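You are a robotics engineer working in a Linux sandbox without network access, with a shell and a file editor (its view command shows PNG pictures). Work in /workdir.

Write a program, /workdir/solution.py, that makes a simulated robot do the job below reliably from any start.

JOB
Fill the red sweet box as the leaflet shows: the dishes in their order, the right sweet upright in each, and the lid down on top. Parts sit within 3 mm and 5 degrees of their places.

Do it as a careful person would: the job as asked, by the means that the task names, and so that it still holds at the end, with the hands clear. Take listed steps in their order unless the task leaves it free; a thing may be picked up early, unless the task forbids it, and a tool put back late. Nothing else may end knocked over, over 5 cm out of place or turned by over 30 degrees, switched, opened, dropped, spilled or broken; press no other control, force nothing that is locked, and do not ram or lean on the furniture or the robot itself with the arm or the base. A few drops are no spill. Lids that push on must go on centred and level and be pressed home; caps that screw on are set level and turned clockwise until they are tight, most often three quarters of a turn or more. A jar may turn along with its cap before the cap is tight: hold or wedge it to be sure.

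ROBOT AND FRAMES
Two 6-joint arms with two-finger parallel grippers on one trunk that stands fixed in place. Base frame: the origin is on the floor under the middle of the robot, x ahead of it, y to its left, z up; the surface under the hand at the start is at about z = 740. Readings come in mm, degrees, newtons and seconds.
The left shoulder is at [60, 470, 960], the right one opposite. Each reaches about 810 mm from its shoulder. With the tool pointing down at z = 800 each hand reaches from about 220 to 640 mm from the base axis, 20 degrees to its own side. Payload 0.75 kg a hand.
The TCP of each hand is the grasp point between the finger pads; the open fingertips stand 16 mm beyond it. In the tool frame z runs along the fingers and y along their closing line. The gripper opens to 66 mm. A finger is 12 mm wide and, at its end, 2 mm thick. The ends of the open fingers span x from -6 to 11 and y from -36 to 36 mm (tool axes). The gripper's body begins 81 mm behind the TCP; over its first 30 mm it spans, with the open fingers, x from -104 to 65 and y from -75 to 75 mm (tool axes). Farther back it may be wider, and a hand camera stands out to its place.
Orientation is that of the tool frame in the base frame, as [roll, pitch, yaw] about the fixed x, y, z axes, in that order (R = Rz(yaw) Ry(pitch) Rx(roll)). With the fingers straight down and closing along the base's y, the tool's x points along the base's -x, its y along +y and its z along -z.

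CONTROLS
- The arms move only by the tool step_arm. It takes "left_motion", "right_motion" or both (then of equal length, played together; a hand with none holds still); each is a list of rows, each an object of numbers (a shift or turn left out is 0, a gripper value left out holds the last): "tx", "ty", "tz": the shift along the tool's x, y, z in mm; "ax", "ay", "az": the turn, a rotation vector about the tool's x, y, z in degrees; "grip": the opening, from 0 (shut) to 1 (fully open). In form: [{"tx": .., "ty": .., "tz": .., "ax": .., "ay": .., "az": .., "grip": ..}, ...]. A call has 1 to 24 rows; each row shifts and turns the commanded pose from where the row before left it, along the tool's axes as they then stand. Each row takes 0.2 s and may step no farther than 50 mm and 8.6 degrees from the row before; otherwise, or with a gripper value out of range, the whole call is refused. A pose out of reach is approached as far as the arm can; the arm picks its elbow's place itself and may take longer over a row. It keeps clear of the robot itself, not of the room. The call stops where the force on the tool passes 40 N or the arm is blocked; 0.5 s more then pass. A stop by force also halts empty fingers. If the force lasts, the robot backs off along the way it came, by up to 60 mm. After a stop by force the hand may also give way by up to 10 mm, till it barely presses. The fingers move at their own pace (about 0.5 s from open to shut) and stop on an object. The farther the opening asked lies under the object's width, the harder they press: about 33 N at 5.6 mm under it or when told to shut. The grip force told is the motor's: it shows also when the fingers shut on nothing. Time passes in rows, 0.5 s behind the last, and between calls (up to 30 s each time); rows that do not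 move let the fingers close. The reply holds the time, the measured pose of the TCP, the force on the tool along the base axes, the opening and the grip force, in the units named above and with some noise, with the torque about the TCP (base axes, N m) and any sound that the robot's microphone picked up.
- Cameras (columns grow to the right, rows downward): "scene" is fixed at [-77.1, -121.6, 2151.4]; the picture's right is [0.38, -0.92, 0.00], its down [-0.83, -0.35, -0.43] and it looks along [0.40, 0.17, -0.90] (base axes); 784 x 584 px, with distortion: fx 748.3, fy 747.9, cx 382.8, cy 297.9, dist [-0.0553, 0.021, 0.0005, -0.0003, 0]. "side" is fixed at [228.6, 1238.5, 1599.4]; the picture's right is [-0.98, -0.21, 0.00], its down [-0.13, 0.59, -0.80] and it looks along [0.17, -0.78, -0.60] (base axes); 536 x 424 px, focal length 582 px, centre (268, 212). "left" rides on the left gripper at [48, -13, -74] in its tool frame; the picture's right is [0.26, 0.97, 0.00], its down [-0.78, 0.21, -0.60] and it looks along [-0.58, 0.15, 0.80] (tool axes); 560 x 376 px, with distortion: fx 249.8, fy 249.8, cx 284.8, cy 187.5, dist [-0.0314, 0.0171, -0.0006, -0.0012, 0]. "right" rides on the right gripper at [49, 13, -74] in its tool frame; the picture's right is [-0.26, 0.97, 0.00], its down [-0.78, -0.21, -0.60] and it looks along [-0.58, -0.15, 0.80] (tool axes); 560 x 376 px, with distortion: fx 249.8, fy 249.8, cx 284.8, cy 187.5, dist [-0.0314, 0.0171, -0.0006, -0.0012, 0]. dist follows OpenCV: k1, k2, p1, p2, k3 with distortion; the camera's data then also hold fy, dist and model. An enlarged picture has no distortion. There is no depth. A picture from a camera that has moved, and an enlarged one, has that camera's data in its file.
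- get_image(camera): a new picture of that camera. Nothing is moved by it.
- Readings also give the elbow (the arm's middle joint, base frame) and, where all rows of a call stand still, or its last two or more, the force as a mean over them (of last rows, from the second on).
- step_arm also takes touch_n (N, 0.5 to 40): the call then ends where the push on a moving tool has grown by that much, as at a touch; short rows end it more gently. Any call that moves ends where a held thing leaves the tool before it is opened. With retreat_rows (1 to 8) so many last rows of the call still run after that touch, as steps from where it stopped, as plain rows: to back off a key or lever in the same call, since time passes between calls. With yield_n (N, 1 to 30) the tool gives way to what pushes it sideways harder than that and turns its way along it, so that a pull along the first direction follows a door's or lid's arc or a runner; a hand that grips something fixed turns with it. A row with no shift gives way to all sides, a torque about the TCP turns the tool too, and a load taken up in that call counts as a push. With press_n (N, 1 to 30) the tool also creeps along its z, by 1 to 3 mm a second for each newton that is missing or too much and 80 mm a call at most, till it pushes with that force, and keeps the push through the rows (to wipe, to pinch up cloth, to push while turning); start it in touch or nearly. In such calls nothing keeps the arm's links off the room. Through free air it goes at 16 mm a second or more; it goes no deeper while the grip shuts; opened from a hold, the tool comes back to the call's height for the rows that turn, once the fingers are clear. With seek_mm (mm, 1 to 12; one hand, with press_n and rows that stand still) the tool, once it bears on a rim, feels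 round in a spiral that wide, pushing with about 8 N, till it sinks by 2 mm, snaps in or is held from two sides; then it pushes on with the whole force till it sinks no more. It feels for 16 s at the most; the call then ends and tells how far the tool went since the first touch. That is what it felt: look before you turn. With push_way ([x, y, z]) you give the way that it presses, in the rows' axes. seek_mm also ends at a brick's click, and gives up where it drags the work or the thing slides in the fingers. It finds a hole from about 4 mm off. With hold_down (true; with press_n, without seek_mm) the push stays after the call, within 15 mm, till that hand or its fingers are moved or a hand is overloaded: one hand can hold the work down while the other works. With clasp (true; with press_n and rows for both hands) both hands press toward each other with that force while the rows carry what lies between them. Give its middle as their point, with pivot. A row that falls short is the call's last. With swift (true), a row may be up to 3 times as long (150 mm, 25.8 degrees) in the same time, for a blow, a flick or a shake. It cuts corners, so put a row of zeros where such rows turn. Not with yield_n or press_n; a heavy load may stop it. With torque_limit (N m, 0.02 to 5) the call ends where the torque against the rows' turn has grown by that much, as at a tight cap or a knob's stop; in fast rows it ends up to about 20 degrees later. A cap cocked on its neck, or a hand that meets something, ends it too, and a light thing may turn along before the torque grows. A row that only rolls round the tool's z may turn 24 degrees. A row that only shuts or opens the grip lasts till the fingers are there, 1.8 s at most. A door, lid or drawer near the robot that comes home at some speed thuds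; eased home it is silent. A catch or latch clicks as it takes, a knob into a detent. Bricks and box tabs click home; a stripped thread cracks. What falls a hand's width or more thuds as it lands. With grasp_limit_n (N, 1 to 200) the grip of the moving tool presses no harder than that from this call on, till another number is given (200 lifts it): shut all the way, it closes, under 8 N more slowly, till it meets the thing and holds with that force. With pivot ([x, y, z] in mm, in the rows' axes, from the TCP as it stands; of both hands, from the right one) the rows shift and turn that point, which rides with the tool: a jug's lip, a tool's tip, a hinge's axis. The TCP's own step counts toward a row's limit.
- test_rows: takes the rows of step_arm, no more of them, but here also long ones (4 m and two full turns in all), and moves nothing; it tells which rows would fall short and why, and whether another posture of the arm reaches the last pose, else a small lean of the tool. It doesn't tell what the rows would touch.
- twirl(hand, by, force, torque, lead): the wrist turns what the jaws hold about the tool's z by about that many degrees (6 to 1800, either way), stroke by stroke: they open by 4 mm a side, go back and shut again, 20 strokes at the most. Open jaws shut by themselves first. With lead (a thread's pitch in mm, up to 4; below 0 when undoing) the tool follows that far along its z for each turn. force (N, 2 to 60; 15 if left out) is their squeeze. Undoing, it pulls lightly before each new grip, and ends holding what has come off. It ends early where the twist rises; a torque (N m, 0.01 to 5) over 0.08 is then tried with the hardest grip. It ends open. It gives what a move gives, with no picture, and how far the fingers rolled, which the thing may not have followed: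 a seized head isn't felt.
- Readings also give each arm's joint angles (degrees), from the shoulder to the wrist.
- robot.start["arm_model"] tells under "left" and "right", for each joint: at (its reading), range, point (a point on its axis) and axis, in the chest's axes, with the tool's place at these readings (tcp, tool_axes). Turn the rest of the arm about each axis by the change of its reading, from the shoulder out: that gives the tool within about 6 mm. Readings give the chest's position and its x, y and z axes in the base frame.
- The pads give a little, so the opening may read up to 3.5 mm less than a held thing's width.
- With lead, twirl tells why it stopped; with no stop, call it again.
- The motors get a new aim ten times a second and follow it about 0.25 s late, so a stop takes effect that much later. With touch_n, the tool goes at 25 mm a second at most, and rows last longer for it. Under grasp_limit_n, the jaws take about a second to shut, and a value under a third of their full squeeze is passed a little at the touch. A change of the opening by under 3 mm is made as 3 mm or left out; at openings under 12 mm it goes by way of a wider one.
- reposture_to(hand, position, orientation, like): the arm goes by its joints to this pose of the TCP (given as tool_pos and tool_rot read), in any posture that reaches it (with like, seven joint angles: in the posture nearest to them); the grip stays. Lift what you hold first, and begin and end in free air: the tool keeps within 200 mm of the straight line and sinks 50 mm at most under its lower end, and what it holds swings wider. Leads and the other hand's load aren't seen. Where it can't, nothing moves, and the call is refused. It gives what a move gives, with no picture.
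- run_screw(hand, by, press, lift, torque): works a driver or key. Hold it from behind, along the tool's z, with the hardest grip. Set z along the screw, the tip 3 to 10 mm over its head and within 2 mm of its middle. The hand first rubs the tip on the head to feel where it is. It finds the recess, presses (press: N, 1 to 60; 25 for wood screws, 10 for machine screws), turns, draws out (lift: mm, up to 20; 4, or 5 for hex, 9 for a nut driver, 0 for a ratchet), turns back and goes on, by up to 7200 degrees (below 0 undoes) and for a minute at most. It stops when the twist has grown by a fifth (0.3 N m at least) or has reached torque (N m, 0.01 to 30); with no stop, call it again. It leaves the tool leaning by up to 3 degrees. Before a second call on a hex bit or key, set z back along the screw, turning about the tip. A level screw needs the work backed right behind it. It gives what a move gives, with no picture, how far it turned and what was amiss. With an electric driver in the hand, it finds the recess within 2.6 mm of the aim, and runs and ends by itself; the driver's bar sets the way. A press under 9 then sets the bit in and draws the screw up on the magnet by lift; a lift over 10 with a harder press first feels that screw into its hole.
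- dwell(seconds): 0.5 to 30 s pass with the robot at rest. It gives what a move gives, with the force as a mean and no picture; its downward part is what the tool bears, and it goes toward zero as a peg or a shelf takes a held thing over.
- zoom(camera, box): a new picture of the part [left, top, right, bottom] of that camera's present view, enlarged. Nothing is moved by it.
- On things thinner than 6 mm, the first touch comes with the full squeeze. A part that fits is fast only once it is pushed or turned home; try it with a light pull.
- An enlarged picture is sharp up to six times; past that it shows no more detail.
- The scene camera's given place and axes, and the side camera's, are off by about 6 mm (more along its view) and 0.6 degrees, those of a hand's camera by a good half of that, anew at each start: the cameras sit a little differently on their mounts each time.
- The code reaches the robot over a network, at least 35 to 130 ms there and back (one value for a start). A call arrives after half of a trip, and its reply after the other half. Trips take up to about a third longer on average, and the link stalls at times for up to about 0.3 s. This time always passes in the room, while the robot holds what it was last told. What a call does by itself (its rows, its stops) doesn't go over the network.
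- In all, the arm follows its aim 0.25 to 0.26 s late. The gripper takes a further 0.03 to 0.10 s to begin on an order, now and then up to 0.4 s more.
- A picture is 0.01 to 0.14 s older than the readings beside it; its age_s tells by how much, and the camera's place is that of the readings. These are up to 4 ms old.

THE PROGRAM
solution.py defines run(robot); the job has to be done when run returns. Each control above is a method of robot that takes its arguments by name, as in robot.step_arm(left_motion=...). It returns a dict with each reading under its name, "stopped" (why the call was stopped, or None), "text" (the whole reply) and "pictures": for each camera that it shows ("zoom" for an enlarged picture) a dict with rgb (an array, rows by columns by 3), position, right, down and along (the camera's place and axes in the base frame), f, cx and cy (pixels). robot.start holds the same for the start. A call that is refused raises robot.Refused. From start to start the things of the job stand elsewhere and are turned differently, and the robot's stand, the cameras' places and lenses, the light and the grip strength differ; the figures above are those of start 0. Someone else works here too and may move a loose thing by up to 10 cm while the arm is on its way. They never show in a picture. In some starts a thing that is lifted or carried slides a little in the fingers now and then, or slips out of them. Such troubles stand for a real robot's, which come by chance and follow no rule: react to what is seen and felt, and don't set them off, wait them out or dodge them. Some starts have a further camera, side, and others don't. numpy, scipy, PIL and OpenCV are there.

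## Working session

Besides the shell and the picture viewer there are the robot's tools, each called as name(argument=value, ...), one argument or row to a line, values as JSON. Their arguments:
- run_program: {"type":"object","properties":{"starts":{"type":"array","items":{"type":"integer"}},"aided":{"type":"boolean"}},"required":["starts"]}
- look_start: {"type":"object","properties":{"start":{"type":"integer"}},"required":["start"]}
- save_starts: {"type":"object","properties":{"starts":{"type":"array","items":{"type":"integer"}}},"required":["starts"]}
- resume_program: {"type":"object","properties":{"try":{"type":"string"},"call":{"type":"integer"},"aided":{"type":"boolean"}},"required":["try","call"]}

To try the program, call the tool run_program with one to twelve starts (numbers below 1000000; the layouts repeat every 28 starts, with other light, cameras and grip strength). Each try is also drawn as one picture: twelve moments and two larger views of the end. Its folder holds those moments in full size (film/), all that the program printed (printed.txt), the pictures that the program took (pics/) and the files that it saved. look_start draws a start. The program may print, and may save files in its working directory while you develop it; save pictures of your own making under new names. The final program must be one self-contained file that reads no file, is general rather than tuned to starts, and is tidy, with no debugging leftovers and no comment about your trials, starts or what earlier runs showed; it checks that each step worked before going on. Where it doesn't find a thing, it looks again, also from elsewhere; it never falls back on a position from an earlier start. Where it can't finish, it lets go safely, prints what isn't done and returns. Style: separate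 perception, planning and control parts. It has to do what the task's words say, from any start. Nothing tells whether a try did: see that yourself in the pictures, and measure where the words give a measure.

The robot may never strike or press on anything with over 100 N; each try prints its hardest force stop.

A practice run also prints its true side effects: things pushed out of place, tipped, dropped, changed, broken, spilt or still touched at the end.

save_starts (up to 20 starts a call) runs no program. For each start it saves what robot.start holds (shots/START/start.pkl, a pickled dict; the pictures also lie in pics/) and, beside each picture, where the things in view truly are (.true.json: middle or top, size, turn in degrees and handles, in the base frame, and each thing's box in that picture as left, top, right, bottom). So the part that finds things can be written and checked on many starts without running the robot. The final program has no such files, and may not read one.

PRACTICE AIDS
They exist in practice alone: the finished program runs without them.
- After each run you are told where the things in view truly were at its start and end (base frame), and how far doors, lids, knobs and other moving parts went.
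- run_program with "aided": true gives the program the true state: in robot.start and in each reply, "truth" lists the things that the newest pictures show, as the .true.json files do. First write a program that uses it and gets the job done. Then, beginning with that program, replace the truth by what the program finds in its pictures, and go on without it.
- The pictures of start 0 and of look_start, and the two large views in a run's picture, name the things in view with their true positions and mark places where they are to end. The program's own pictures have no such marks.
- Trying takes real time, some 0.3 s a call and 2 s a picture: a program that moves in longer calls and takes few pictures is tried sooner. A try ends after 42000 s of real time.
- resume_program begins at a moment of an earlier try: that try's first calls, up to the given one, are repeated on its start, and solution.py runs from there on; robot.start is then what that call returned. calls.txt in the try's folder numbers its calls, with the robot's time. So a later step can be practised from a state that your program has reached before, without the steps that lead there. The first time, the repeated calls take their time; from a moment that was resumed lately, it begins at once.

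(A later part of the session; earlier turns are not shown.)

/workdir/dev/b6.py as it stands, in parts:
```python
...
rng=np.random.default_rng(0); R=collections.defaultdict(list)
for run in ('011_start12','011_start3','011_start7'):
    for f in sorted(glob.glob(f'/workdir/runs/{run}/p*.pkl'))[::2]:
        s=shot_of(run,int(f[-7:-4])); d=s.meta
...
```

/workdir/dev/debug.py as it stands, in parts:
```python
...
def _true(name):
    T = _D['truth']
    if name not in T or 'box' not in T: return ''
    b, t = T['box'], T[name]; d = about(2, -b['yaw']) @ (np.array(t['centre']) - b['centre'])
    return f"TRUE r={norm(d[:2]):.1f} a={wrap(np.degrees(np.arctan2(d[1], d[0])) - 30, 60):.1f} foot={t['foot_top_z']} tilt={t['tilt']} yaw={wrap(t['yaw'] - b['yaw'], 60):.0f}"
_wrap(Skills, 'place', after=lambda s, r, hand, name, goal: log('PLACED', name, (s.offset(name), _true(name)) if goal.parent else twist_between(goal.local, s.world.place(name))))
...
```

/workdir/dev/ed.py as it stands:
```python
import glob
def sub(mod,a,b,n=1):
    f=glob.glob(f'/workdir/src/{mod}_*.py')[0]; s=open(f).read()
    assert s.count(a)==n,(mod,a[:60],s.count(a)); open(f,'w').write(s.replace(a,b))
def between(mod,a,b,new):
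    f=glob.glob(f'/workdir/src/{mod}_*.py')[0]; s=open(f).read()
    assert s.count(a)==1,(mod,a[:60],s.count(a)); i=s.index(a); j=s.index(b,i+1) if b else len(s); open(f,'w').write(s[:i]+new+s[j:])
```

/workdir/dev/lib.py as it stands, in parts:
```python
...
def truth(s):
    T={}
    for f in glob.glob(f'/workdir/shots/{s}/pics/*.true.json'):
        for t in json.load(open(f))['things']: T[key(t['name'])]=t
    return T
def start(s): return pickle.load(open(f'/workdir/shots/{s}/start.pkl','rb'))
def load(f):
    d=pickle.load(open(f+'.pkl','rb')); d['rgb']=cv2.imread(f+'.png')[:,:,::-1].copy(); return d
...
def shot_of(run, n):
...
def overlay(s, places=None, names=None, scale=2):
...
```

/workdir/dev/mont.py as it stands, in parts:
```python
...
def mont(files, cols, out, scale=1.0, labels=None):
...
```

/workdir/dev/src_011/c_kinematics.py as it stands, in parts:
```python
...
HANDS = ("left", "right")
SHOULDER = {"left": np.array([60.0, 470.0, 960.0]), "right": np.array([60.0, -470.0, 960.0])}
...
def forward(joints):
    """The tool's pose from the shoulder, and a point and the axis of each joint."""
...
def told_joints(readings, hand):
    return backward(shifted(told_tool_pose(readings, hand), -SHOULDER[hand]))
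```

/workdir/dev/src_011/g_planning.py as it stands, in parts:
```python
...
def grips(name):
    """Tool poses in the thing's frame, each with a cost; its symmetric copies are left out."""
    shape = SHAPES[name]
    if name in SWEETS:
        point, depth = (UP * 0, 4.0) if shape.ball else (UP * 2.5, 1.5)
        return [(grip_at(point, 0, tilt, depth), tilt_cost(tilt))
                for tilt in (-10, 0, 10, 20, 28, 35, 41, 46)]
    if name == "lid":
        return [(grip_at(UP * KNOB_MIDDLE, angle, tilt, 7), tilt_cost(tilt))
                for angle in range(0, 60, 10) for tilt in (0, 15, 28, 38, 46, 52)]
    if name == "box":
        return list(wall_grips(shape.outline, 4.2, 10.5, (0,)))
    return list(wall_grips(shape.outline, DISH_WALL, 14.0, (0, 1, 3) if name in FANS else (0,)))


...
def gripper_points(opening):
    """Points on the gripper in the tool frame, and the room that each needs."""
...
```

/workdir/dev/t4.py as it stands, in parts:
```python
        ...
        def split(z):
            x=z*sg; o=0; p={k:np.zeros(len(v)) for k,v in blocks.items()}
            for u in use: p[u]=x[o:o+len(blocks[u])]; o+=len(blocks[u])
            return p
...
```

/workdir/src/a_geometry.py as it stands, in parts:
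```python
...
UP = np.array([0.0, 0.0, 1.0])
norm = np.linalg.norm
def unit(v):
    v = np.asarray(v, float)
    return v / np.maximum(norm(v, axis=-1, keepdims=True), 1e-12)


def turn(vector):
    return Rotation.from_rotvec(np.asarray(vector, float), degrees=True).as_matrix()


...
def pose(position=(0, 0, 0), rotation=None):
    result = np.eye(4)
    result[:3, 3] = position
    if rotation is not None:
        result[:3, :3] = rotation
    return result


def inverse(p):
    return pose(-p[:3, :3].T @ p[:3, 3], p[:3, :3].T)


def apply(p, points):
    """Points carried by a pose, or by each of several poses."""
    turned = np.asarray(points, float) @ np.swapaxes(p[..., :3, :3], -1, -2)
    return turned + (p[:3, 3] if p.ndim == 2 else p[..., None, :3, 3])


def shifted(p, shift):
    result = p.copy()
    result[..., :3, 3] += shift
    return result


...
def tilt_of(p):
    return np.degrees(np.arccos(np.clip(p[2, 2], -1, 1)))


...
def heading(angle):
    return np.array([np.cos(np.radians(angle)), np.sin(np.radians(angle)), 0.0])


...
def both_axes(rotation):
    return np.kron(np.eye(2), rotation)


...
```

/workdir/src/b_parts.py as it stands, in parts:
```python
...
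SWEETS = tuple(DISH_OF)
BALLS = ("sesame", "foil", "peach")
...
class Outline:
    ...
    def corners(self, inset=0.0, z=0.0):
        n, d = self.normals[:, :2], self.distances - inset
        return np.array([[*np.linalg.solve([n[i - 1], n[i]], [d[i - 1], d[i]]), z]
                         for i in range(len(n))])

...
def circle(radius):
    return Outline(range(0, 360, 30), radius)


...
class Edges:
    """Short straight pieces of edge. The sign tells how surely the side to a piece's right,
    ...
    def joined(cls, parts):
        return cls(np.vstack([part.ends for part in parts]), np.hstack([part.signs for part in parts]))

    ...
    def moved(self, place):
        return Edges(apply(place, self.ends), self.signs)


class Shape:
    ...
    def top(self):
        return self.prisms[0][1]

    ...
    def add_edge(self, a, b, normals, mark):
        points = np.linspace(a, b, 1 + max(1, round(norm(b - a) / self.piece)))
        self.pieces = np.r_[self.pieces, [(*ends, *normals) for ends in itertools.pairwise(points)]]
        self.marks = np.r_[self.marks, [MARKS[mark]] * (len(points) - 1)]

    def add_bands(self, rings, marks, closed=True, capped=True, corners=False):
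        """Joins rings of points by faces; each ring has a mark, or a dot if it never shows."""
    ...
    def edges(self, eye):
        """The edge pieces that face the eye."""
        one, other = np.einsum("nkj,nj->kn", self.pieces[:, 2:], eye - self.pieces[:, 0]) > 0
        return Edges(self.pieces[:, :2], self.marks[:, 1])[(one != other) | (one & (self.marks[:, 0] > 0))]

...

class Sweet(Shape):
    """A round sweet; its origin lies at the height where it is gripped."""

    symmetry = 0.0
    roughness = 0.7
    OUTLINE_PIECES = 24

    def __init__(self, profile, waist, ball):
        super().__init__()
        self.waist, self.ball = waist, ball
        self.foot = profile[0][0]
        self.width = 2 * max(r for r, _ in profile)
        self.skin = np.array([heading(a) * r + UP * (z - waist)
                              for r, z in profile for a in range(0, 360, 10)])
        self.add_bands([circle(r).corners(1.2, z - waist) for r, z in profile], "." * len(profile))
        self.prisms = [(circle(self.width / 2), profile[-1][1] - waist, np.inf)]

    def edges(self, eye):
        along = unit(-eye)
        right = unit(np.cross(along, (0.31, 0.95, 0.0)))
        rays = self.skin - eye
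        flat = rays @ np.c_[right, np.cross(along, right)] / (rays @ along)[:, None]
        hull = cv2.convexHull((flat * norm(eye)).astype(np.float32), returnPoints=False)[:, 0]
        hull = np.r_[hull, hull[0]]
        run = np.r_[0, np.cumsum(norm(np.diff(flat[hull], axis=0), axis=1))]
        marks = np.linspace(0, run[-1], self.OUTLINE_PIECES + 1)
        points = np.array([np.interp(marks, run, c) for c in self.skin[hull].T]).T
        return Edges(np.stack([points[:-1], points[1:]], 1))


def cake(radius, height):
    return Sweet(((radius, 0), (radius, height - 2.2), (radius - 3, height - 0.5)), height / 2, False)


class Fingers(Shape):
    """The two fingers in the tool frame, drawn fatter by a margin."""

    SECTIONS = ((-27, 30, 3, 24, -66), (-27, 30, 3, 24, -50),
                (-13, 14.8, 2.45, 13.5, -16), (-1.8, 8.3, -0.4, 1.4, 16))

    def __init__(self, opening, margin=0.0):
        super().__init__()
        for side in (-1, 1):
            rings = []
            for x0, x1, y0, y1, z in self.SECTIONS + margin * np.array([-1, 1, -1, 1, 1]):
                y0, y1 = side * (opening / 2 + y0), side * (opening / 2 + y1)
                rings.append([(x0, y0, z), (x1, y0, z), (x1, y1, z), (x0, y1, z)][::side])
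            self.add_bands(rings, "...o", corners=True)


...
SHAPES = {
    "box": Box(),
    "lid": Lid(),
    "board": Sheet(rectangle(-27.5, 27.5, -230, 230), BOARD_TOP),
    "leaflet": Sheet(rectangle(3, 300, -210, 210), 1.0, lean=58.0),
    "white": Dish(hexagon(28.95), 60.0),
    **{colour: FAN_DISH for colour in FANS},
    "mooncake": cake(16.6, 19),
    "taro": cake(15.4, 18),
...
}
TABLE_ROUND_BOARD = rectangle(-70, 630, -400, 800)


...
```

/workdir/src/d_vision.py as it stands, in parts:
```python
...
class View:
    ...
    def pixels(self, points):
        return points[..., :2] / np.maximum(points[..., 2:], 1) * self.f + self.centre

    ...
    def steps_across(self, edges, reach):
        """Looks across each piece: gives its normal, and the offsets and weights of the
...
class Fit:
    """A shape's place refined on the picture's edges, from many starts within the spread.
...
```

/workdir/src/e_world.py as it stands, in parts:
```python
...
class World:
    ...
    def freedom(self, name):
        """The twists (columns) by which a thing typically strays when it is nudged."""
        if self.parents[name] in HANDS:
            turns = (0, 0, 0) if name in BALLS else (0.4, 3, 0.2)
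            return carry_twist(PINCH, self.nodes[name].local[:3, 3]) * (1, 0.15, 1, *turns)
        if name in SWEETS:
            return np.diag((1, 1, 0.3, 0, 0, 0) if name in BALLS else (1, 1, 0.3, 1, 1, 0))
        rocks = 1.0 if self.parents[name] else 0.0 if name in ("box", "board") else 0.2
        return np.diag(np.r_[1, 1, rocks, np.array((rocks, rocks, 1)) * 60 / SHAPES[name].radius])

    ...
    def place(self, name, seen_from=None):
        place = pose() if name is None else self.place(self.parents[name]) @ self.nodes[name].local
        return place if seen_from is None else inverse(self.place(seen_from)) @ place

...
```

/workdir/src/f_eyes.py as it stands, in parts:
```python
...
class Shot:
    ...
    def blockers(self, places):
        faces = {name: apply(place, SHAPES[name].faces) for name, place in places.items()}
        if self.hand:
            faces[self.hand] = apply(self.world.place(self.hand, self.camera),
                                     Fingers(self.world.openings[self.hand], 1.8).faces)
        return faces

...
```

run_program(
  starts=[14,19,2],
  aided=true,
)

```text
start 14: the program ran to its end; ended at 182 s after 133 calls; force stops 1, the hardest at 40 N; side effects: none; picture: runs/012_start14/film.png
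truly, at the start (base frame, mm): lacquer sweet box middle [501.0, 125.0, 748.0], turned -78.0 degrees; white centre dish middle [289.0, 224.0, 753.0], turned -56.0 degrees; pink fan dish middle [401.0, 440.0, 753.0], turned -149.0 degrees; yellow fan dish middle [279.0, 318.0, 753.0], turned 17.0 degrees; green fan dish middle [528.0, 362.0, 753.0], turned -82.0 degrees; blue fan dish middle [264.0, 557.0, 753.0], turned 179.0 degrees; orange fan dish middle [398.0, 294.0, 753.0], turned -78.0 degrees; purple fan dish middle [565.0, 549.0, 753.0], turned 85.0 degrees; small mooncake middle [324.0, -137.0, 755.0], turned 176.0 degrees; green tea cake middle [317.0, 26.0, 755.0], turned -79.0 degrees; red foil sweet middle [353.0, 151.0, 750.0], turned 45.0 degrees; sesame ball middle [362.0, -329.0, 759.0], turned 143.0 degrees; almond cake middle [319.0, -212.0, 748.0], turned -129.0 degrees; peach bun middle [307.0, -53.0, 760.0], turned 44.0 degrees; sweet box lid middle [547.0, -130.0, 770.0], turned -74.0 degrees; long sweet board middle [342.0, -102.0, 743.0], turned -79.0 degrees
truly, at the end (base frame, mm): lacquer sweet box middle [501.0, 125.0, 748.0], turned -78.0 degrees; white centre dish middle [289.0, 224.0, 753.0], turned -56.0 degrees; pink fan dish middle [401.0, 440.0, 753.0], turned -149.0 degrees; yellow fan dish middle [279.0, 318.0, 753.0], turned 17.0 degrees; green fan dish middle [528.0, 362.0, 753.0], turned -82.0 degrees; blue fan dish middle [264.0, 557.0, 753.0], turned 179.0 degrees; orange fan dish middle [398.0, 294.0, 753.0], turned -78.0 degrees; purple fan dish middle [565.0, 549.0, 753.0], turned 85.0 degrees; small mooncake middle [324.0, -137.0, 755.0], turned 176.0 degrees; green tea cake middle [317.0, 26.0, 755.0], turned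 -79.0 degrees; taro cake middle [453.0, -314.0, 749.0], turned 111.0 degrees; red foil sweet middle [353.0, 151.0, 750.0], turned 45.0 degrees; sesame ball middle [362.0, -329.0, 759.0], turned 143.0 degrees; almond cake middle [319.0, -212.0, 748.0], turned -129.0 degrees; peach bun middle [307.0, -53.0, 760.0], turned 44.0 degrees; sweet box lid middle [547.0, -130.0, 770.0], turned -74.0 degrees
travel
    self.arms[hand].follow(self.planner.path(hand, joints), pace, opening)
    ~~~~~~~~~~~~~~~~~~~~~~^^^^^^^^^^^^^^^^^^^^^^^^^^^^^^^^^^^^^^^^^^^^^^^^
  File "solution.py", line 1919, in g
    r = f(self, *a, **k)
  File "solution.py", line 1557, in follow
    self.play(rows)
    ~~~~~~~~~^^^^^^
  File "solution.py", line 1535, in play
    raise Setback(f"the {self.hand} arm {reply['stopped']}")
<run_path>.Setback: the right arm stopped in row 6 (right hand): the force on the tool passed its limit at 40 N (the readings are from after the stop); the commanded pose is now the measured one

start 19: the program ran to its end; ended at 258 s after 165 calls; force stops 0; side effects: none; picture: runs/012_start19/film.png
truly, at the start (base frame, mm): lacquer sweet box middle [494.0, 75.0, 748.0], turned -85.0 degrees; white centre dish middle [315.0, 156.0, 753.0], turned -82.0 degrees; pink fan dish middle [531.0, 547.0, 753.0], turned -125.0 degrees; yellow fan dish middle [299.0, 262.0, 753.0], turned -116.0 degrees; green fan dish middle [544.0, 281.0, 753.0], turned -84.0 degrees; blue fan dish middle [349.0, 543.0, 753.0], turned 35.0 degrees; orange fan dish middle [450.0, 293.0, 753.0], turned -88.0 degrees; purple fan dish middle [666.0, 368.0, 753.0], turned 1.0 degrees; small mooncake middle [310.0, -219.0, 749.0], turned -53.0 degrees; green tea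 cake middle [292.0, -74.0, 749.0], turned -91.0 degrees; taro cake middle [475.0, -467.0, 749.0], turned 41.0 degrees; red foil sweet middle [329.0, 88.0, 756.0], turned 12.0 degrees; sesame ball middle [441.0, -111.0, 755.0], turned 95.0 degrees; almond cake middle [450.0, -385.0, 748.0], turned -127.0 degrees; peach bun middle [319.0, 27.0, 760.0], turned 76.0 degrees; sweet box lid middle [536.0, -209.0, 770.0], turned -79.0 degrees
truly, at the end (base frame, mm): lacquer sweet box middle [494.0, 75.0, 748.0], turned -85.0 degrees; white centre dish middle [315.0, 156.0, 753.0], turned -82.0 degrees; pink fan dish middle [531.0, 547.0, 753.0], turned -125.0 degrees; yellow fan dish middle [299.0, 262.0, 753.0], turned -116.0 degrees; green fan dish middle [544.0, 281.0, 753.0], turned -84.0 degrees; blue fan dish middle [349.0, 543.0, 753.0], turned 35.0 degrees; orange fan dish middle [450.0, 293.0, 753.0], turned -88.0 degrees; purple fan dish middle [666.0, 368.0, 753.0], turned 1.0 degrees; small mooncake middle [310.0, -219.0, 749.0], turned -53.0 degrees; green tea cake middle [292.0, -74.0, 749.0], turned -91.0 degrees; taro cake middle [475.0, -467.0, 749.0], turned 41.0 degrees; red foil sweet middle [329.0, 88.0, 756.0], turned 12.0 degrees; sesame ball middle [441.0, -111.0, 755.0], turned 95.0 degrees; almond cake middle [450.0, -385.0, 748.0], turned -127.0 degrees; peach bun middle [319.0, 27.0, 760.0], turned 76.0 degrees; sweet box lid middle [536.0, -209.0, 770.0], turned -79.0 degrees

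start 2: the program ran to its end; ended at 230 s after 161 calls; force stops 1, the hardest at 42 N; side effects: sb board was pushed out of place; sb board is still touched; picture: runs/012_start2/film.png
truly, at the start (base frame, mm): lacquer sweet box middle [523.0, 72.0, 748.0], turned -89.0 degrees; white centre dish middle [346.0, 203.0, 753.0], turned 175.0 degrees; pink fan dish middle [540.0, 449.0, 753.0], turned -95.0 degrees; yellow fan dish middle [393.0, 307.0, 753.0], turned 50.0 degrees; green fan dish middle [636.0, 310.0, 753.0], turned -122.0 degrees; blue fan dish middle [446.0, 489.0, 753.0], turned -81.0 degrees; orange fan dish middle [514.0, 330.0, 753.0], turned -90.0 degrees; purple fan dish middle [751.0, 467.0, 753.0], turned 0.0 degrees; small mooncake middle [372.0, -179.0, 754.0], turned -15.0 degrees; green tea cake middle [374.0, -261.0, 749.0], turned 78.0 degrees; taro cake middle [309.0, -87.0, 753.0], turned 139.0 degrees; red foil sweet middle [319.0, 77.0, 752.0], turned 12.0 degrees; sesame ball middle [304.0, 13.0, 753.0], turned -62.0 degrees; almond cake middle [401.0, -423.0, 748.0], turned 71.0 degrees; peach bun middle [302.0, -153.0, 757.0], turned 128.0 degrees; sweet box lid middle [528.0, -203.0, 770.0], turned -98.0 degrees
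truly, at the end (base frame, mm): lacquer sweet box middle [526.0, 72.0, 748.0], turned -90.0 degrees; white centre dish middle [345.0, 225.0, 753.0], turned -161.0 degrees; pink fan dish middle [540.0, 449.0, 753.0], turned -95.0 degrees; yellow fan dish middle [393.0, 307.0, 753.0], turned 50.0 degrees; green fan dish middle [636.0, 310.0, 753.0], turned -122.0 degrees; blue fan dish middle [446.0, 489.0, 753.0], turned -81.0 degrees; orange fan dish middle [514.0, 330.0, 753.0], turned -90.0 degrees; purple fan dish middle [751.0, 467.0, 753.0], turned 0.0 degrees; small mooncake middle [417.0, -147.0, 750.0], turned -55.0 degrees; green tea cake middle [406.0, -256.0, 749.0], turned 37.0 degrees; taro cake middle [302.0, -67.0, 749.0], turned -172.0 degrees; red foil sweet middle [320.0, 78.0, 750.0], turned 14.0 degrees; sesame ball middle [304.0, 13.0, 753.0], turned -62.0 degrees; almond cake middle [401.0, -423.0, 748.0], turned 71.0 degrees; peach bun middle [294.0, -144.0, 754.0], turned 162.0 degrees; sweet box lid middle [528.0, -203.0, 770.0], turned -98.0 degrees
ne 1610, in park
    self.arms[hand].follow(self.planner.path(hand, PARKED[hand]), 40)
    ~~~~~~~~~~~~~~~~~~~~~~^^^^^^^^^^^^^^^^^^^^^^^^^^^^^^^^^^^^^^^^^^^
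  File "solution.py", line 1919, in g
    r = f(self, *a, **k)
  File "solution.py", line 1557, in follow
    self.play(rows)
    ~~~~~~~~~^^^^^^
  File "solution.py", line 1535, in play
    raise Setback(f"the {self.hand} arm {reply['stopped']}")
<run_path>.Setback: the right arm stopped in row 7 (right hand): the force on the tool passed its limit at 42 N (the readings are from after the stop); the commanded pose is now the measured one
```

```bash
cd /workdir/dev && for s in 14 2; do grep -E "VIEW|!!|SURVEY" ../runs/012_start$s/log.txt | tail -4 | cut -c1-250; python - <<EOF
from lib import *
M=pickle.load(open('/workdir/runs/012_start$s/moves.pkl','rb'))
for m in [m for m in M if m['hand']=='right'][-2:]: print(m['t'],'want',m['want'],'q',m['q'])
f=sorted(glob.glob('/workdir/runs/012_start$s/p*.pkl'))[-1]; d=pickle.load(open(f,'rb')); print(f,d['read']['right_joint angles'],d['read']['right_tool_pos'])
EOF
done; tail -2 ../runs/012_start2/calls.txt | cut -c1-600
```

```text
 172.1 c128 VIEW peach 0 0 76
 180.3 c130    !! right hand out of reach, approached as far as the arm can: row 10 (row 10: the arm would meet the robot's body; short by 12.0 mm and 4.0 degrees)
 180.3 c132 VIEW peach -100 15 78
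 182.2 c133    !! stops so far: 1, the hardest at 40 N | stopped in row 6 (right hand): the force on the tool passed its limit at 40 N (the readings are from after the stop); the commanded pose is now the measured one
172.1 want [59.78 30.78 86.46 -2.08 63.86 -0.96] q [ 34.24  15.58 140.11 -22.48  93.74 -71.25]
180.3 want [52.62 33.67 84.78 15.12 62.78 83.71] q [ 24.56  29.38 134.62 -32.76 100.16   8.49]
/workdir/runs/012_start14/p078.pkl [24.6, 29.5, 0.0, 134.5, -32.7, 100.2, 8.4] [207.6, -519.4, 891.9]
 219.7 c155    !! right hand out of reach, approached as far as the arm can: row 7 (row 7: joint 6 at its end (1 is at the shoulder); short by 18.0 mm and 6.0 degrees)
 225.5 c159 VIEW sesame 0 0 92
 228.0 c160    !! right hand out of reach, approached as far as the arm can: row 7 (row 7: the arm would meet the other arm; short by 16.0 mm and 5.0 degrees)
 230.0 c161    !! stops so far: 1, the hardest at 42 N | stopped in row 7 (right hand): the force on the tool passed its limit at 42 N (the readings are from after the stop); the commanded pose is now the measured one
214.0 want [ 82.   -13.67 116.42  -0.    77.26  -0.  ] q [  41.47   68.2    40.19   35.32   96.59 -148.29]
221.9 want [ 82.   -13.67 116.42  -0.    77.26  -0.  ] q [  36.13   62.67   52.56   35.92   91.89 -147.4 ]
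/workdir/runs/012_start2/p092.pkl [36.0, 62.8, 0.0, 52.4, 36.0, 92.0, -147.4] [387.6, -86.4, 773.1]
160 228.0 s step_arm
161 230.0 s step_arm
```

View /workdir/runs/012_start2/film.png

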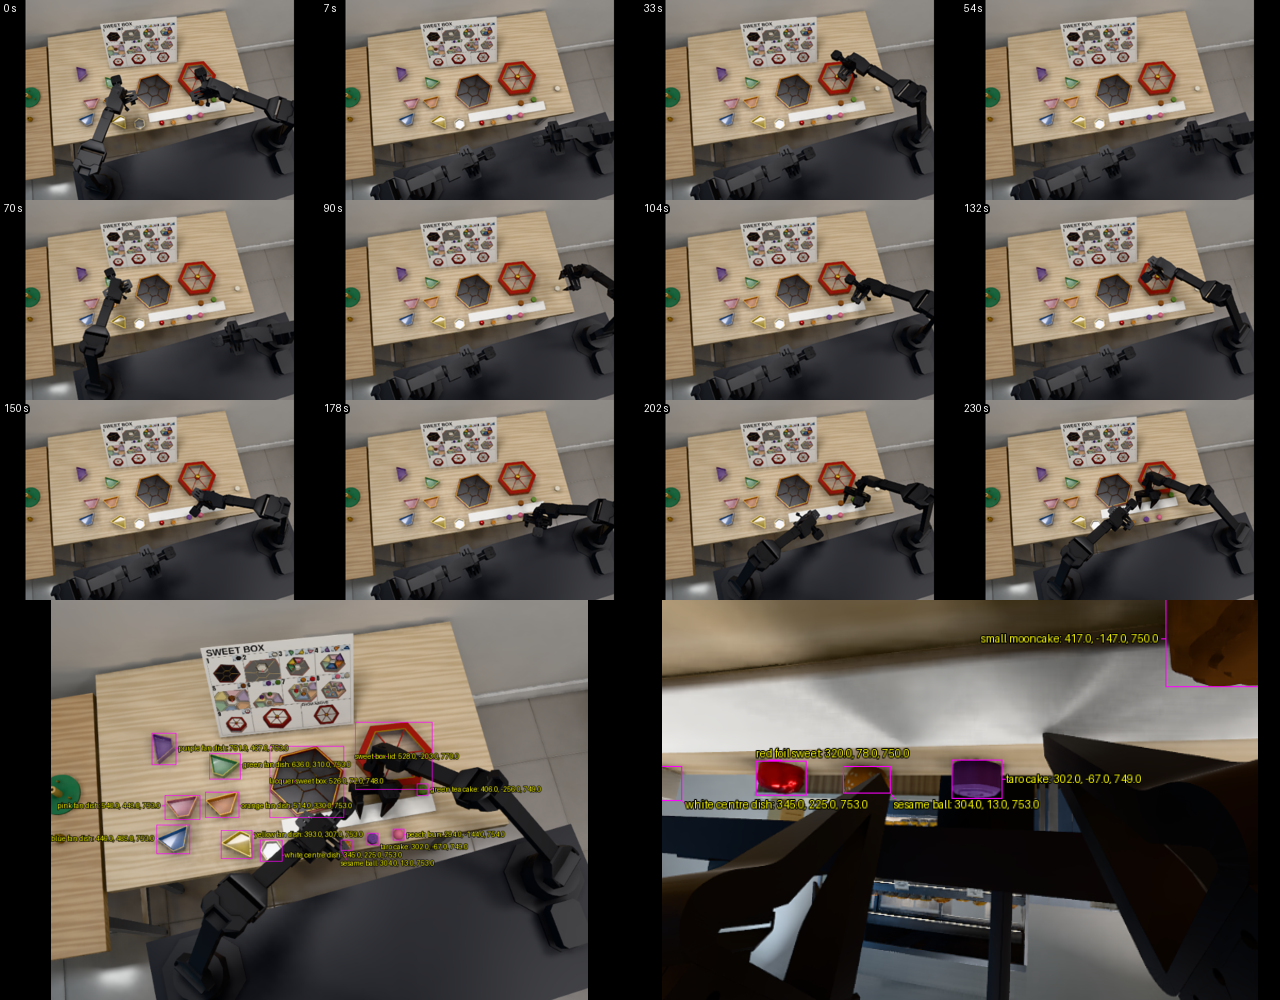

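```bash
cd /workdir/dev && python - <<EOF
from lib import *
st=start(0); print([j['range'] for j in st['arm_model']['right']['joints']] if 'joints' in st['arm_model']['right'] else st['arm_model']['right'].keys())
for s in (14,2,19):
    M=pickle.load(open(f'/workdir/runs/012_start{s}/moves.pkl','rb'))
    for m in M:
        if abs(m['want']-m['q']).max()>4: print(s,m['t'],m['hand'],'from',m['q0'],'want',m['want'],'q',m['q']); break
EOF
grep -h -m2 '!!' ../runs/012_start{14,2,19}/log.txt | cut -c1-260
```

```text
dict_keys(['at', 'range', 'point', 'axis', 'slides', 'tcp', 'tool_axes'])
14 101.9 right from [ 36.28  10.9  123.28 -22.84  48.57 -75.95] want [  25.66  -15.05  167.72 -106.     12.    169.  ] q [  25.62  -15.35  167.77 -110.04   11.76  173.09]
2 100.0 right from [ 17.73  12.77 122.18 -19.47  45.98 -72.85] want [   6.89  -10.75  166.96  104.     12.89 -171.  ] q [   7.09  -10.26  165.41   98.47   14.82 -166.75]
19 106.0 right from [  8.47  22.62 105.9  -18.03  51.67 -82.02] want [  -0.21    0.34  152.88 -106.     12.    169.  ] q [  -0.38    0.51  152.84 -110.16   10.94  172.83]
 143.0 c92    !! right hand out of reach, approached as far as the arm can: row 22 (row 22: the arm would meet the robot's body; short by 2.0 mm and 7.0 degrees)
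 143.8 c93    !! right hand out of reach, approached as far as the arm can: row 1 (row 1: the arm would meet the robot's body; short by 1.0 mm and 8.0 degrees)
 100.0 c65    !! right hand out of reach, approached as far as the arm can: row 10 (row 10: the arm would meet the robot's body; short by 5.0 mm and 1.0 degrees)
 171.8 c117    !! right hand out of reach, approached as far as the arm can: row 5 (row 5: the arm would meet the robot's body; short by 8.0 mm and 4.0 degrees)
```

```bash
cd /workdir/dev && python - <<EOF
from lib import *
st=start(0); print(st['arm_model']['right']['range'])
for s,a,b in ((14,130,150),(2,165,176),(2,196,216)):
    M=pickle.load(open(f'/workdir/runs/012_start{s}/moves.pkl','rb'))
    for m in M:
        if a<m['t']<b and m['hand']=='right': print(s,m['t'],'from',m['q0'].round(),'want',m['want'].round(),'q',m['q'].round())
EOF
grep -h '!!' ../runs/012_start2/log.txt | cut -c1-12,75-260; grep -rhoE "commanded pose[^|]{0,90}" ../runs/*/printed.txt ../runs/*/log.txt | sort | uniq -c
```

```text
[[-175.0, 175.0], [-104.0, 70.0], [0.0, 0.0], [2.0, 178.0], [-175.0, 175.0], [-105.0, 126.0], [-175.0, 175.0]]
14 130.7 from [ 45.  13. 118.  -3.  51.  -1.] want [ 36.  17. 116.  18.  49.  76.] q [ 36.  17. 116.  18.  50.  75.]
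14 137.7 from [ 36.  17. 116.  18.  50.  75.] want [ 55.  17. 116. -23.  50. -77.] q [ 55.  17. 117. -23.  49. -77.]
14 144.5 from [ 55.  17. 117. -23.  49. -77.] want [ 45.  -5. 162. 104.  15. 169.] q [ 50.   6. 137.  34.  35.  35.]
14 147.7 from [ 50.   6. 137.  34.  35.  35.] want [ 52.  21. 103.  -2.  57.  -1.] q [ 48.   6. 142.  38.  25. -21.]
14 149.1 from [ 48.   6. 142.  38.  25. -21.] want [ 44.  24. 102.  17.  56.  80.] q [ 48.   6. 142.  38.  25. -21.]
2 169.8 from [ 43.  20. 109.  21.  51.  80.] want [ 61.  20. 109. -18.  52. -77.] q [ 61.  20. 110. -19.  51. -76.]
2 171.8 from [ 61.  20. 110. -19.  51. -76.] want [  51.   -3.  156.  104.   12. -171.] q [  57.   10.  127.   24.   38. -109.]
2 172.9 from [  57.   10.  127.   24.   38. -109.] want [56. 26. 96.  2. 59.  1.] q [  57.   10.  127.   25.   38. -110.]
2 202.0 from [  46.   36.   93.   27.   66. -173.] want [ 82. -14. 116.  -0.  77.  -0.] q [  27.   24.  112.   36.   57. -138.]
2 214.0 from [  27.   24.  112.   36.   57. -138.] want [ 82. -14. 116.  -0.  77.  -0.] q [  41.   68.   40.   35.   97. -148.]
 100.0 c65  : row 10 (row 10: the arm would meet the robot's body; short by 5.0 mm and 1.0 degrees)
 171.8 c117 n: row 5 (row 5: the arm would meet the robot's body; short by 8.0 mm and 4.0 degrees)
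 172.9 c120 n: row 1 (row 1: the arm would meet the robot's body; short by 22.0 mm and 4.0 degrees)
 175.9 c123 n: row 10 (row 10: joint 6 at its end (1 is at the shoulder); short by 4.0 mm and 2.0 degrees)
 178.1 c124 n: row 8 (row 8: the arm would meet the robot's body; short by 5.0 mm and 8.0 degrees)
 181.2 c127 n: row 11 (row 11: joint 6 at its end (1 is at the shoulder); short by 4.0 mm and 7.0 degrees)
 182.2 c128 n: row 1 (row 1: joint 6 at its end (1 is at the shoulder); short by 5.0 mm and 5.0 degrees)
 183.3 c131 n: row 1 (row 1: joint 6 at its end (1 is at the shoulder); short by 8.0 mm and 4.0 degrees)
 184.4 c134 n: row 1 (row 1: joint 6 at its end (1 is at the shoulder); short by 5.0 mm and 3.0 degrees)
 193.2 c139 n: row 12 (row 12: joint 6 at its end (1 is at the shoulder); short by 20.0 mm and 7.0 degrees)
 199.3 c144 n: row 1 (row 1: joint 6 at its end (1 is at the shoulder); short by 8.0 mm and 5.0 degrees)
 212.4 c150 n: row 13 (row 13: joint 2 at its end (1 is at the shoulder); short by 14.0 mm and 3.0 degrees)
 219.7 c155 n: row 7 (row 7: joint 6 at its end (1 is at the shoulder); short by 18.0 mm and 6.0 degrees)
 228.0 c160 n: row 7 (row 7: the arm would meet the other arm; short by 16.0 mm and 5.0 degrees)
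 230.0 c161 (right hand): the force on the tool passed its limit at 42 N (the readings are from after the stop); the commanded pose is now the measured one
      8 commanded pose is now the measured one
      1 commanded pose now lies on the row's line, as far along as the tool got
```

```bash
cd /workdir/dev && python - <<EOF
from lib import *
pts=gripper_points(66)[0]
for q in ((50,6,137,34,35,35),(48,6,142,38,25,-21),(57,10,127,24,38,-109),(7.09,-10.26,165.41,98.47,14.82,-166.75),(24.56,29.38,134.62,-32.76,100.16,8.49),(25.62,-15.35,167.77,-110.04,11.76,173.09),(-0.38,0.51,152.84,-110.16,10.94,172.83),(45,13,118,-3,51,-1)):
    T=shifted(forward(q)[0],SHOULDER['right']); print(T[:3,3].round(),T[:3,2],apply(T,[(0,-35,16),(0,35,16)]).round().tolist())
for f in ('014',): pass
for r in ('012_start14','012_start2'):
    for f in sorted(glob.glob(f'/workdir/runs/{r}/p*.pkl'))[30::2]:
        d=pickle.load(open(f,'rb')); q=np.array(d['read']['right_joint angles'])[[0,1,3,4,5,6]]
        if abs(q-told_joints(d['read'],'right')).max()>3: print(f[-20:],d['read']['t'],q,told_joints(d['read'],'right')); break
xs=[(min(t['centre'][0] for k,t in truth(s).items())) for s in range(20)]; print(xs)
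EOF
```

```text
[ 200. -204.  825.] [-0.17  0.29 -0.94] [[189.0, -232.0, 801.0], [206.0, -166.0, 819.0]]
[ 215. -220.  809.] [-0.06  0.32 -0.95] [[234.0, -242.0, 784.0], [194.0, -188.0, 804.0]]
[ 204. -157.  834.] [-0.14  0.24 -0.96] [[221.0, -124.0, 823.0], [182.0, -182.0, 814.0]]
[ 272. -393.  822.] [ 0.41  0.31 -0.86] [[310.0, -397.0, 820.0], [246.0, -379.0, 796.0]]
[ 208. -519.  892.] [-0.55 -0.84 -0.06] [[227.0, -552.0, 901.0], [171.0, -514.0, 881.0]]
[ 275. -409.  833.] [ 0.55  0.05 -0.84] [[265.0, -435.0, 806.0], [302.0, -382.0, 833.0]]
[ 357. -508.  822.] [ 0.5  -0.18 -0.85] [[336.0, -526.0, 795.0], [393.0, -495.0, 822.0]]
[ 310. -231.  843.] [ 0.   -0.05 -1.  ] [[336.0, -256.0, 828.0], [284.0, -209.0, 825.0]]
[292.0, 307.0, 302.0, 354.0, 315.0, 281.0, 268.0, 330.0, 348.0, 339.0, 298.0, 249.0, 304.0, 292.0, 264.0, 251.0, 286.0, 256.0, 295.0, 292.0]
```

View /workdir/start0/pics/000_side.png

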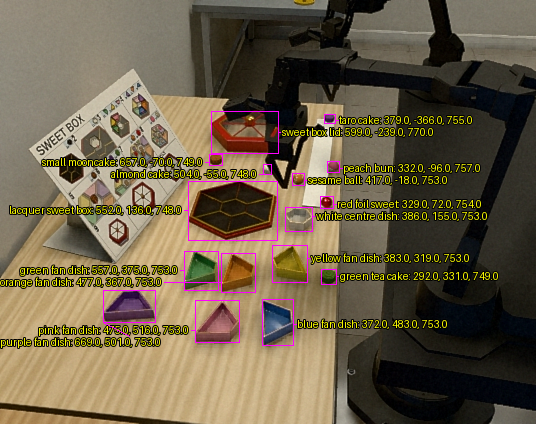

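```bash
cd /workdir/dev && A=$(for r in "0 0" "100 15" "0 -38"; do grep "VIEW" ../runs/012_start19/log.txt | grep -E "[a-z] $r " | awk '{print "19/"$7}'; done); python - $A <<'EOF'
from lib import *
ims=[]
for a in sys.argv[1:]:
    s=shot_of('012_start19',a.split('/')[1]); A={k:p for k,p in s.meta['after'].items() if k in SHAPES}
    im=overlay(s,A,names=SWEETS,scale=1); ims.append(im[:,92:468])
mont(ims,8,'m1.png',.64)
EOF
```

```text
(no output)
```

View /workdir/dev/m1.png

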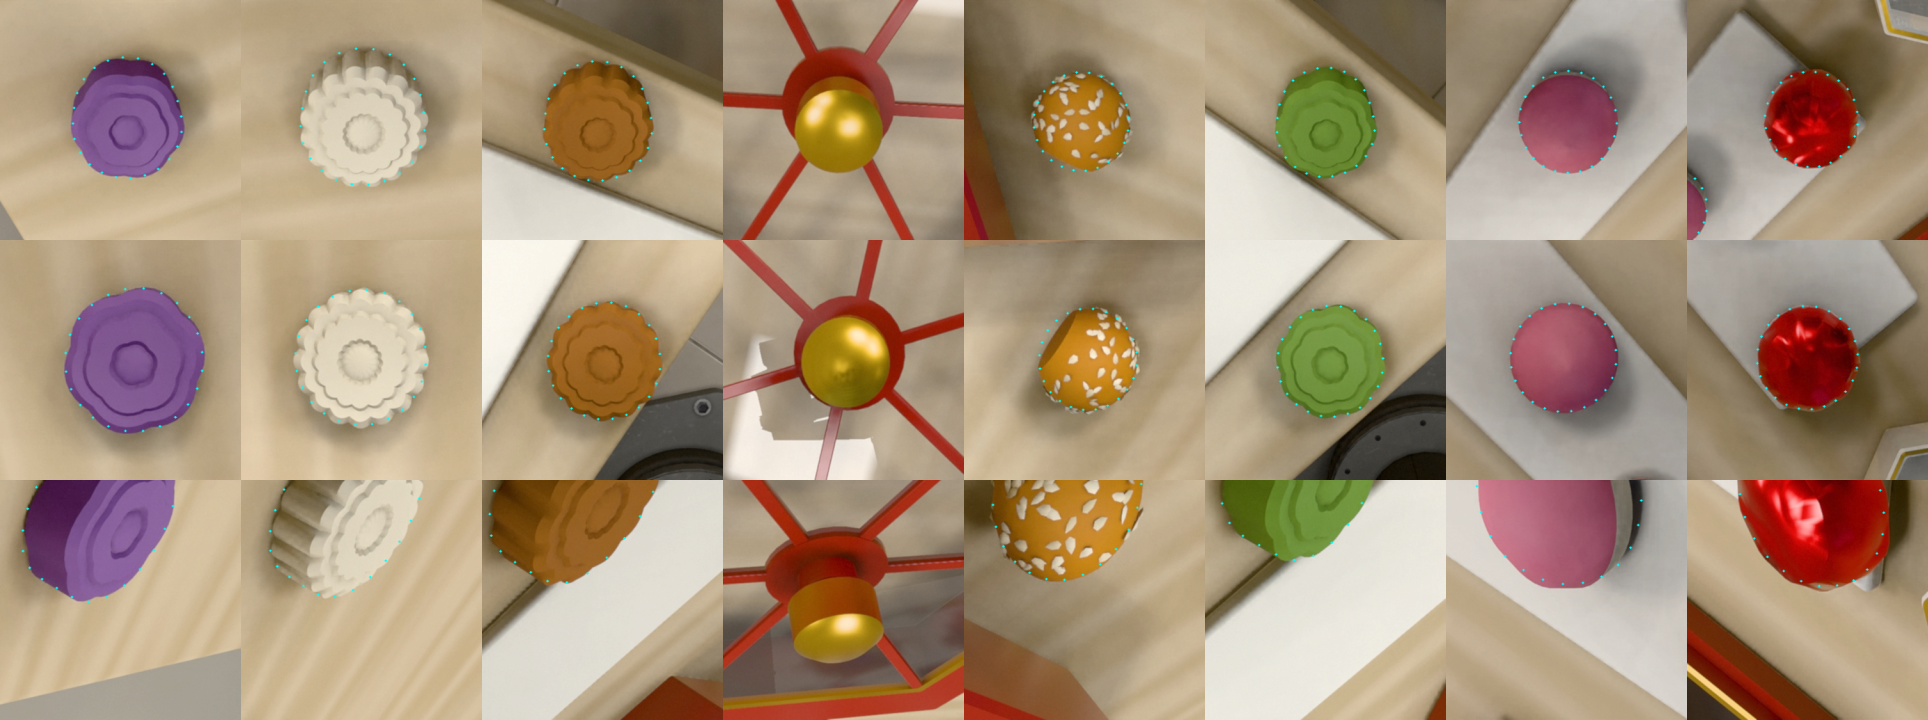

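```bash
cd /workdir/dev && cat > b8.py <<'EOF'
# carves the sweets' profiles: support function h(direction) from outline points
from lib import *
R=collections.defaultdict(list); TOP=collections.defaultdict(list)
for run,tmax in (('012_start19',999),('012_start14',140),('012_start2',168),('011_start12',1100)):
    for f in sorted(glob.glob(f'/workdir/runs/{run}/p*.pkl')):
        d=pickle.load(open(f,'rb'))
        if 'after' not in d or d['camera']=='scene' or not 75<d['read']['t']<tmax: continue
        s=None
        for k in SWEETS:
            if d['scores'].get(k,0)<.4 or d['before']['parents'].get(k) in HANDS or d['truth'][k]['tilt'] or d['after'][k][2,3]/d['f']>.55: continue
            s=s or shot_of(run,int(f[-7:-4])); A={n:p for n,p in d['after'].items() if n in SHAPES}; cam=s.world.place('board')@inverse(A['board'])
            p=cam@A[k]; p=inverse(cam)@pose((*p[:2,3],d['truth'][k]['foot_top_z'][0]-.3*(d['truth'][k]['foot_top_z'][0]==749)+SHAPES[k].waist))
            e=s.edges(k,p,s.blockers(A))
            if len(e)<8: continue
            E=e.moved(p); sc=s.view.f/p[2,3]; n,o,w=s.view.steps_across(E,3.5*sc); w=w*np.exp(-(o/sc/5)**2); o=o[np.arange(len(o)),w.argmax(1)]; w=w.max(1)
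            uv=(s.view.pixels(E.middles)+n*o[:,None]-s.view.centre)/s.view.f; ray=np.c_[uv,np.ones(len(uv))]
            N=unit(np.cross(ray,np.c_[-n[:,1],n[:,0],0*o])); h=-(N@p[:3,3]); N*=np.sign(h)[:,None]; h=abs(h); N=N@p[:3,:3]
            R[k].append(np.c_[N,h,w*min(1,sc/4)])
pickle.dump(dict(R),open('b8.pkl','wb'))
from scipy.optimize import least_squares
ang=np.array([-60,-45,-30,-15,0,15,30,45,60.])
for k,L in R.items():
    def res(x):
        out=[]
        for i,a in enumerate(L):
            t=x[9+3*i:12+3*i]; out+=[(np.interp(np.degrees(np.arcsin(a[:,2])),ang,x[:9])+a[:,:3]@t-a[:,3])*a[:,4],t*(.3,.3,1.2)]
        return np.hstack(out+[np.diff(x[:9]-h0,2)*.3])
    sk=SHAPES[k].skin; h0=np.array([(sk@(np.cos(np.radians(a)),0,np.sin(np.radians(a)))).max() for a in ang])
    r=least_squares(res,np.r_[h0,np.zeros(3*len(L))],loss='soft_l1',f_scale=.4)
    el=np.degrees(np.arcsin(np.vstack(L)[:,2])); print(k,len(L),'h',r.x[:9].round(1),'diff',(r.x[:9]-h0).round(1),np.histogram(el,np.arange(-67.5,68,15))[0])
EOF
python b8.py
```

```text
taro 12 h [14.9 16.9 17.4 16.9 15.6 16.8 16.8 16.  13.9] diff [-0.6 -0.4 -0.5 -0.3  0.2  0.2  0.   0.3  0.4] [  5   9   2  22 114  80  20   6  13]
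almond 16 h [14.3 16.8 17.9 16.3 15.6 16.8 16.7 15.7 13.5] diff [-0.9 -0.2  0.1 -0.9 -0.   0.1  0.   0.2  0.2] [  2   7   4  25 159 117  16   9   8]
mooncake 30 h [15.5 17.8 18.7 18.2 16.7 17.8 17.7 16.6 15.1] diff [-1.  -0.7 -0.4 -0.3  0.1 -0.1 -0.3 -0.3  0.4] [  0   2  10  75 183 100  91  43   9]
tea 15 h [14.1 16.6 17.5 17.2 15.7 16.9 17.1 16.  14.4] diff [-1.4 -0.7 -0.3 -0.1  0.3  0.3  0.3  0.3  0.8] [  2   1  12  44 117  73  31  20   6]
peach 17 h [16.4 16.6 15.8 15.6 15.9 15.8 16.2 16.1 16.5] diff [ 1.3  0.4 -0.6 -0.9 -0.1  0.2  0.6 -0.2 -0.6] [  0   1  14  69 104  94  41   6   0]
foil 7 h [12.9 14.7 15.6 15.4 14.7 14.6 14.8 15.1 14.8] diff [-0.6 -0.1  0.3 -0.1 -0.3  0.1  0.6  1.4  1.6] [ 0  2  6 23 50 41 18  7  0]
sesame 13 h [14.  14.1 14.1 14.7 14.7 15.2 15.2 15.3 15.9] diff [-0.6 -0.9 -0.9 -0.3 -0.3  0.2  0.2  0.3  0.9] [ 0  3 20 46 90 75 40 15  3]
```

```bash
cd /workdir/dev && cat > e.py <<'EOF'
from ed import *
between('b','class Sweet(Shape):','class Fingers','''class Sweet(Shape):
    """A round sweet; its origin lies at the height where it is gripped."""

    symmetry = 0.0
    roughness = 0.7
    OUTLINE_PIECES = 24

    def __init__(self, profile, waist):
        super().__init__()
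        self.waist, self.foot = waist, profile[0][0]
        self.width = 2 * max(r for r, _ in profile)
        self.skin = np.array([heading(a) * r + UP * (z - waist)
                              for r, z in profile for a in range(0, 360, 10)])
        self.add_bands([circle(r).corners(1.2, z - waist) for r, z in profile], "." * len(profile))
        self.prisms = [(circle(self.width / 2), profile[-1][1] - waist, np.inf)]

    def edges(self, eye):
        along = unit(-eye)
        right = unit(np.cross(along, (0.31, 0.95, 0.0)))
        rays = self.skin - eye
        flat = rays @ np.c_[right, np.cross(along, right)] / (rays @ along)[:, None]
        hull = cv2.convexHull((flat * norm(eye)).astype(np.float32), returnPoints=False)[:, 0]
        hull = np.r_[hull, hull[0]]
        run = np.r_[0, np.cumsum(norm(np.diff(flat[hull], axis=0), axis=1))]
        marks = np.linspace(0, run[-1], self.OUTLINE_PIECES + 1)
        points = np.array([np.interp(marks, run, c) for c in self.skin[hull].T]).T
        return Edges.joined([Edges(np.stack([points[:-1], points[1:]], 1)), super().edges(eye)])


class Cake(Sweet):
    """A drum with two rings moulded into its top."""

    def __init__(self, radius, height):
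        super().__init__(((radius - 0.3, 0), (radius, height - 2.2), (0.72 * radius, height - 0.8)), height / 2)
        for share, count in ((0.71, 10), (0.31, 6)):
            ring = [heading(a) * share * radius + UP * self.top for a in np.linspace(0, 360, count + 1)]
            for a, b in itertools.pairwise(ring):
                self.add_edge(a, b, (UP, UP), "=")


def dome(radius, waist, *tip):
    """A ball with a flat foot, so far below its middle."""
    angles = np.linspace(-np.arcsin(waist / radius), 0.9, 8)
    return Sweet([*zip(radius * np.cos(angles), waist + radius * np.sin(angles)), *tip], waist)


''')
between('b','    "mooncake": cake(','}\nTABLE_ROUND','''    "mooncake": Cake(16.6, 19),
    "taro": Cake(15.6, 18),
    "tea": Cake(15.7, 18),
    "almond": Cake(15.7, 17),
    "sesame": dome(15.0, 11.3, (6.5, 24.8), (3, 26)),
    "foil": dome(14.8, 7.7, (5, 20.5)),
    "peach": dome(15.8, 10.3, (6, 25.3), (1.5, 28)),
''')
sub('g','if shape.ball else','if name in BALLS else')
EOF
python e.py; cat > b9.py <<'EOF'
from lib import *
rng=np.random.default_rng(0); R=collections.defaultdict(list)
for run,tmax in (('012_start19',999),('012_start14',140),('012_start2',168),('011_start12',1100)):
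    for f in sorted(glob.glob(f'/workdir/runs/{run}/p*.pkl')):
        d=pickle.load(open(f,'rb'))
        if 'after' not in d or d['camera']=='scene' or not 75<d['read']['t']<tmax: continue
        s=None
        for k in set(SWEETS)-set(BALLS):
            if d['scores'].get(k,0)<.3 or d['after'][k][2,3]/d['f']>.65 or norm(d['after'][k][:2,3])>.6*d['after'][k][2,3]: continue
            s=s or shot_of(run,int(f[-7:-4])); A={n:p for n,p in d['after'].items() if n in SHAPES}; cam=s.world.place('board')@inverse(A['board'])
            p=A[k]@pose(rotation=turn(rng.normal(size=3)*(4,4,0))); bl=s.blockers(A)
            for i in range(2):
                e=s.edges(k,p,bl)
                if len(e)>20: ft=Fit(s.view,e,p,both_axes(p[:3,:3])*(1.5,1.5,1,8,8,0),.7); p=ft.place
            if len(e)>20: R[k,d['f']>300,d['before']['parents'].get(k) in HANDS].append((tilt_of(cam@p),d['truth'][k]['tilt'],ft.score))
for k,v in sorted(R.items()):
    v=np.array(v); print(k,len(v),'err',np.percentile(abs(v[:,0]-v[:,1]),(50,90,100)).round(1),'score',np.percentile(v[:,2],(0,50)),[(round(a),int(b)) for a,b,_ in v if b>3][:9])
EOF
python b9.py
```

```text
('almond', False, False) 15 err [4.9 7.5 9.6] score [0.31 0.56] [(20, 15), (19, 15)]
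('almond', False, True) 8 err [1.9 6.3 6.8] score [0.44 0.51] [(16, 14), (8, 8), (9, 6), (12, 6), (6, 4), (9, 9), (5, 12)]
('almond', True, False) 9 err [4.8 8.4 9. ] score [0.27 0.4 ] []
('mooncake', False, False) 15 err [1.9 7.  8.9] score [0.44 0.59] []
('mooncake', False, True) 5 err [1.7 4.1 5.6] score [0.4  0.48] [(5, 5), (6, 4)]
('mooncake', True, False) 6 err [2.1 5.  6. ] score [0.48 0.54] [(15, 16), (15, 16), (18, 16)]
('taro', False, False) 9 err [6.5 8.1 8.7] score [0.55 0.59] []
('taro', False, True) 5 err [1.2 6.  8.3] score [0.47 0.53] [(5, 4)]
('taro', True, False) 6 err [2.4 5.8 6.5] score [0.48 0.55] []
('tea', False, False) 8 err [ 2.2 13.1 21.5] score [0.51 0.63] []
('tea', False, True) 3 err [0.6 2.4 2.9] score [0.5  0.51] []
('tea', True, False) 6 err [4.5 5.8 5.9] score [0.5  0.55] []
```

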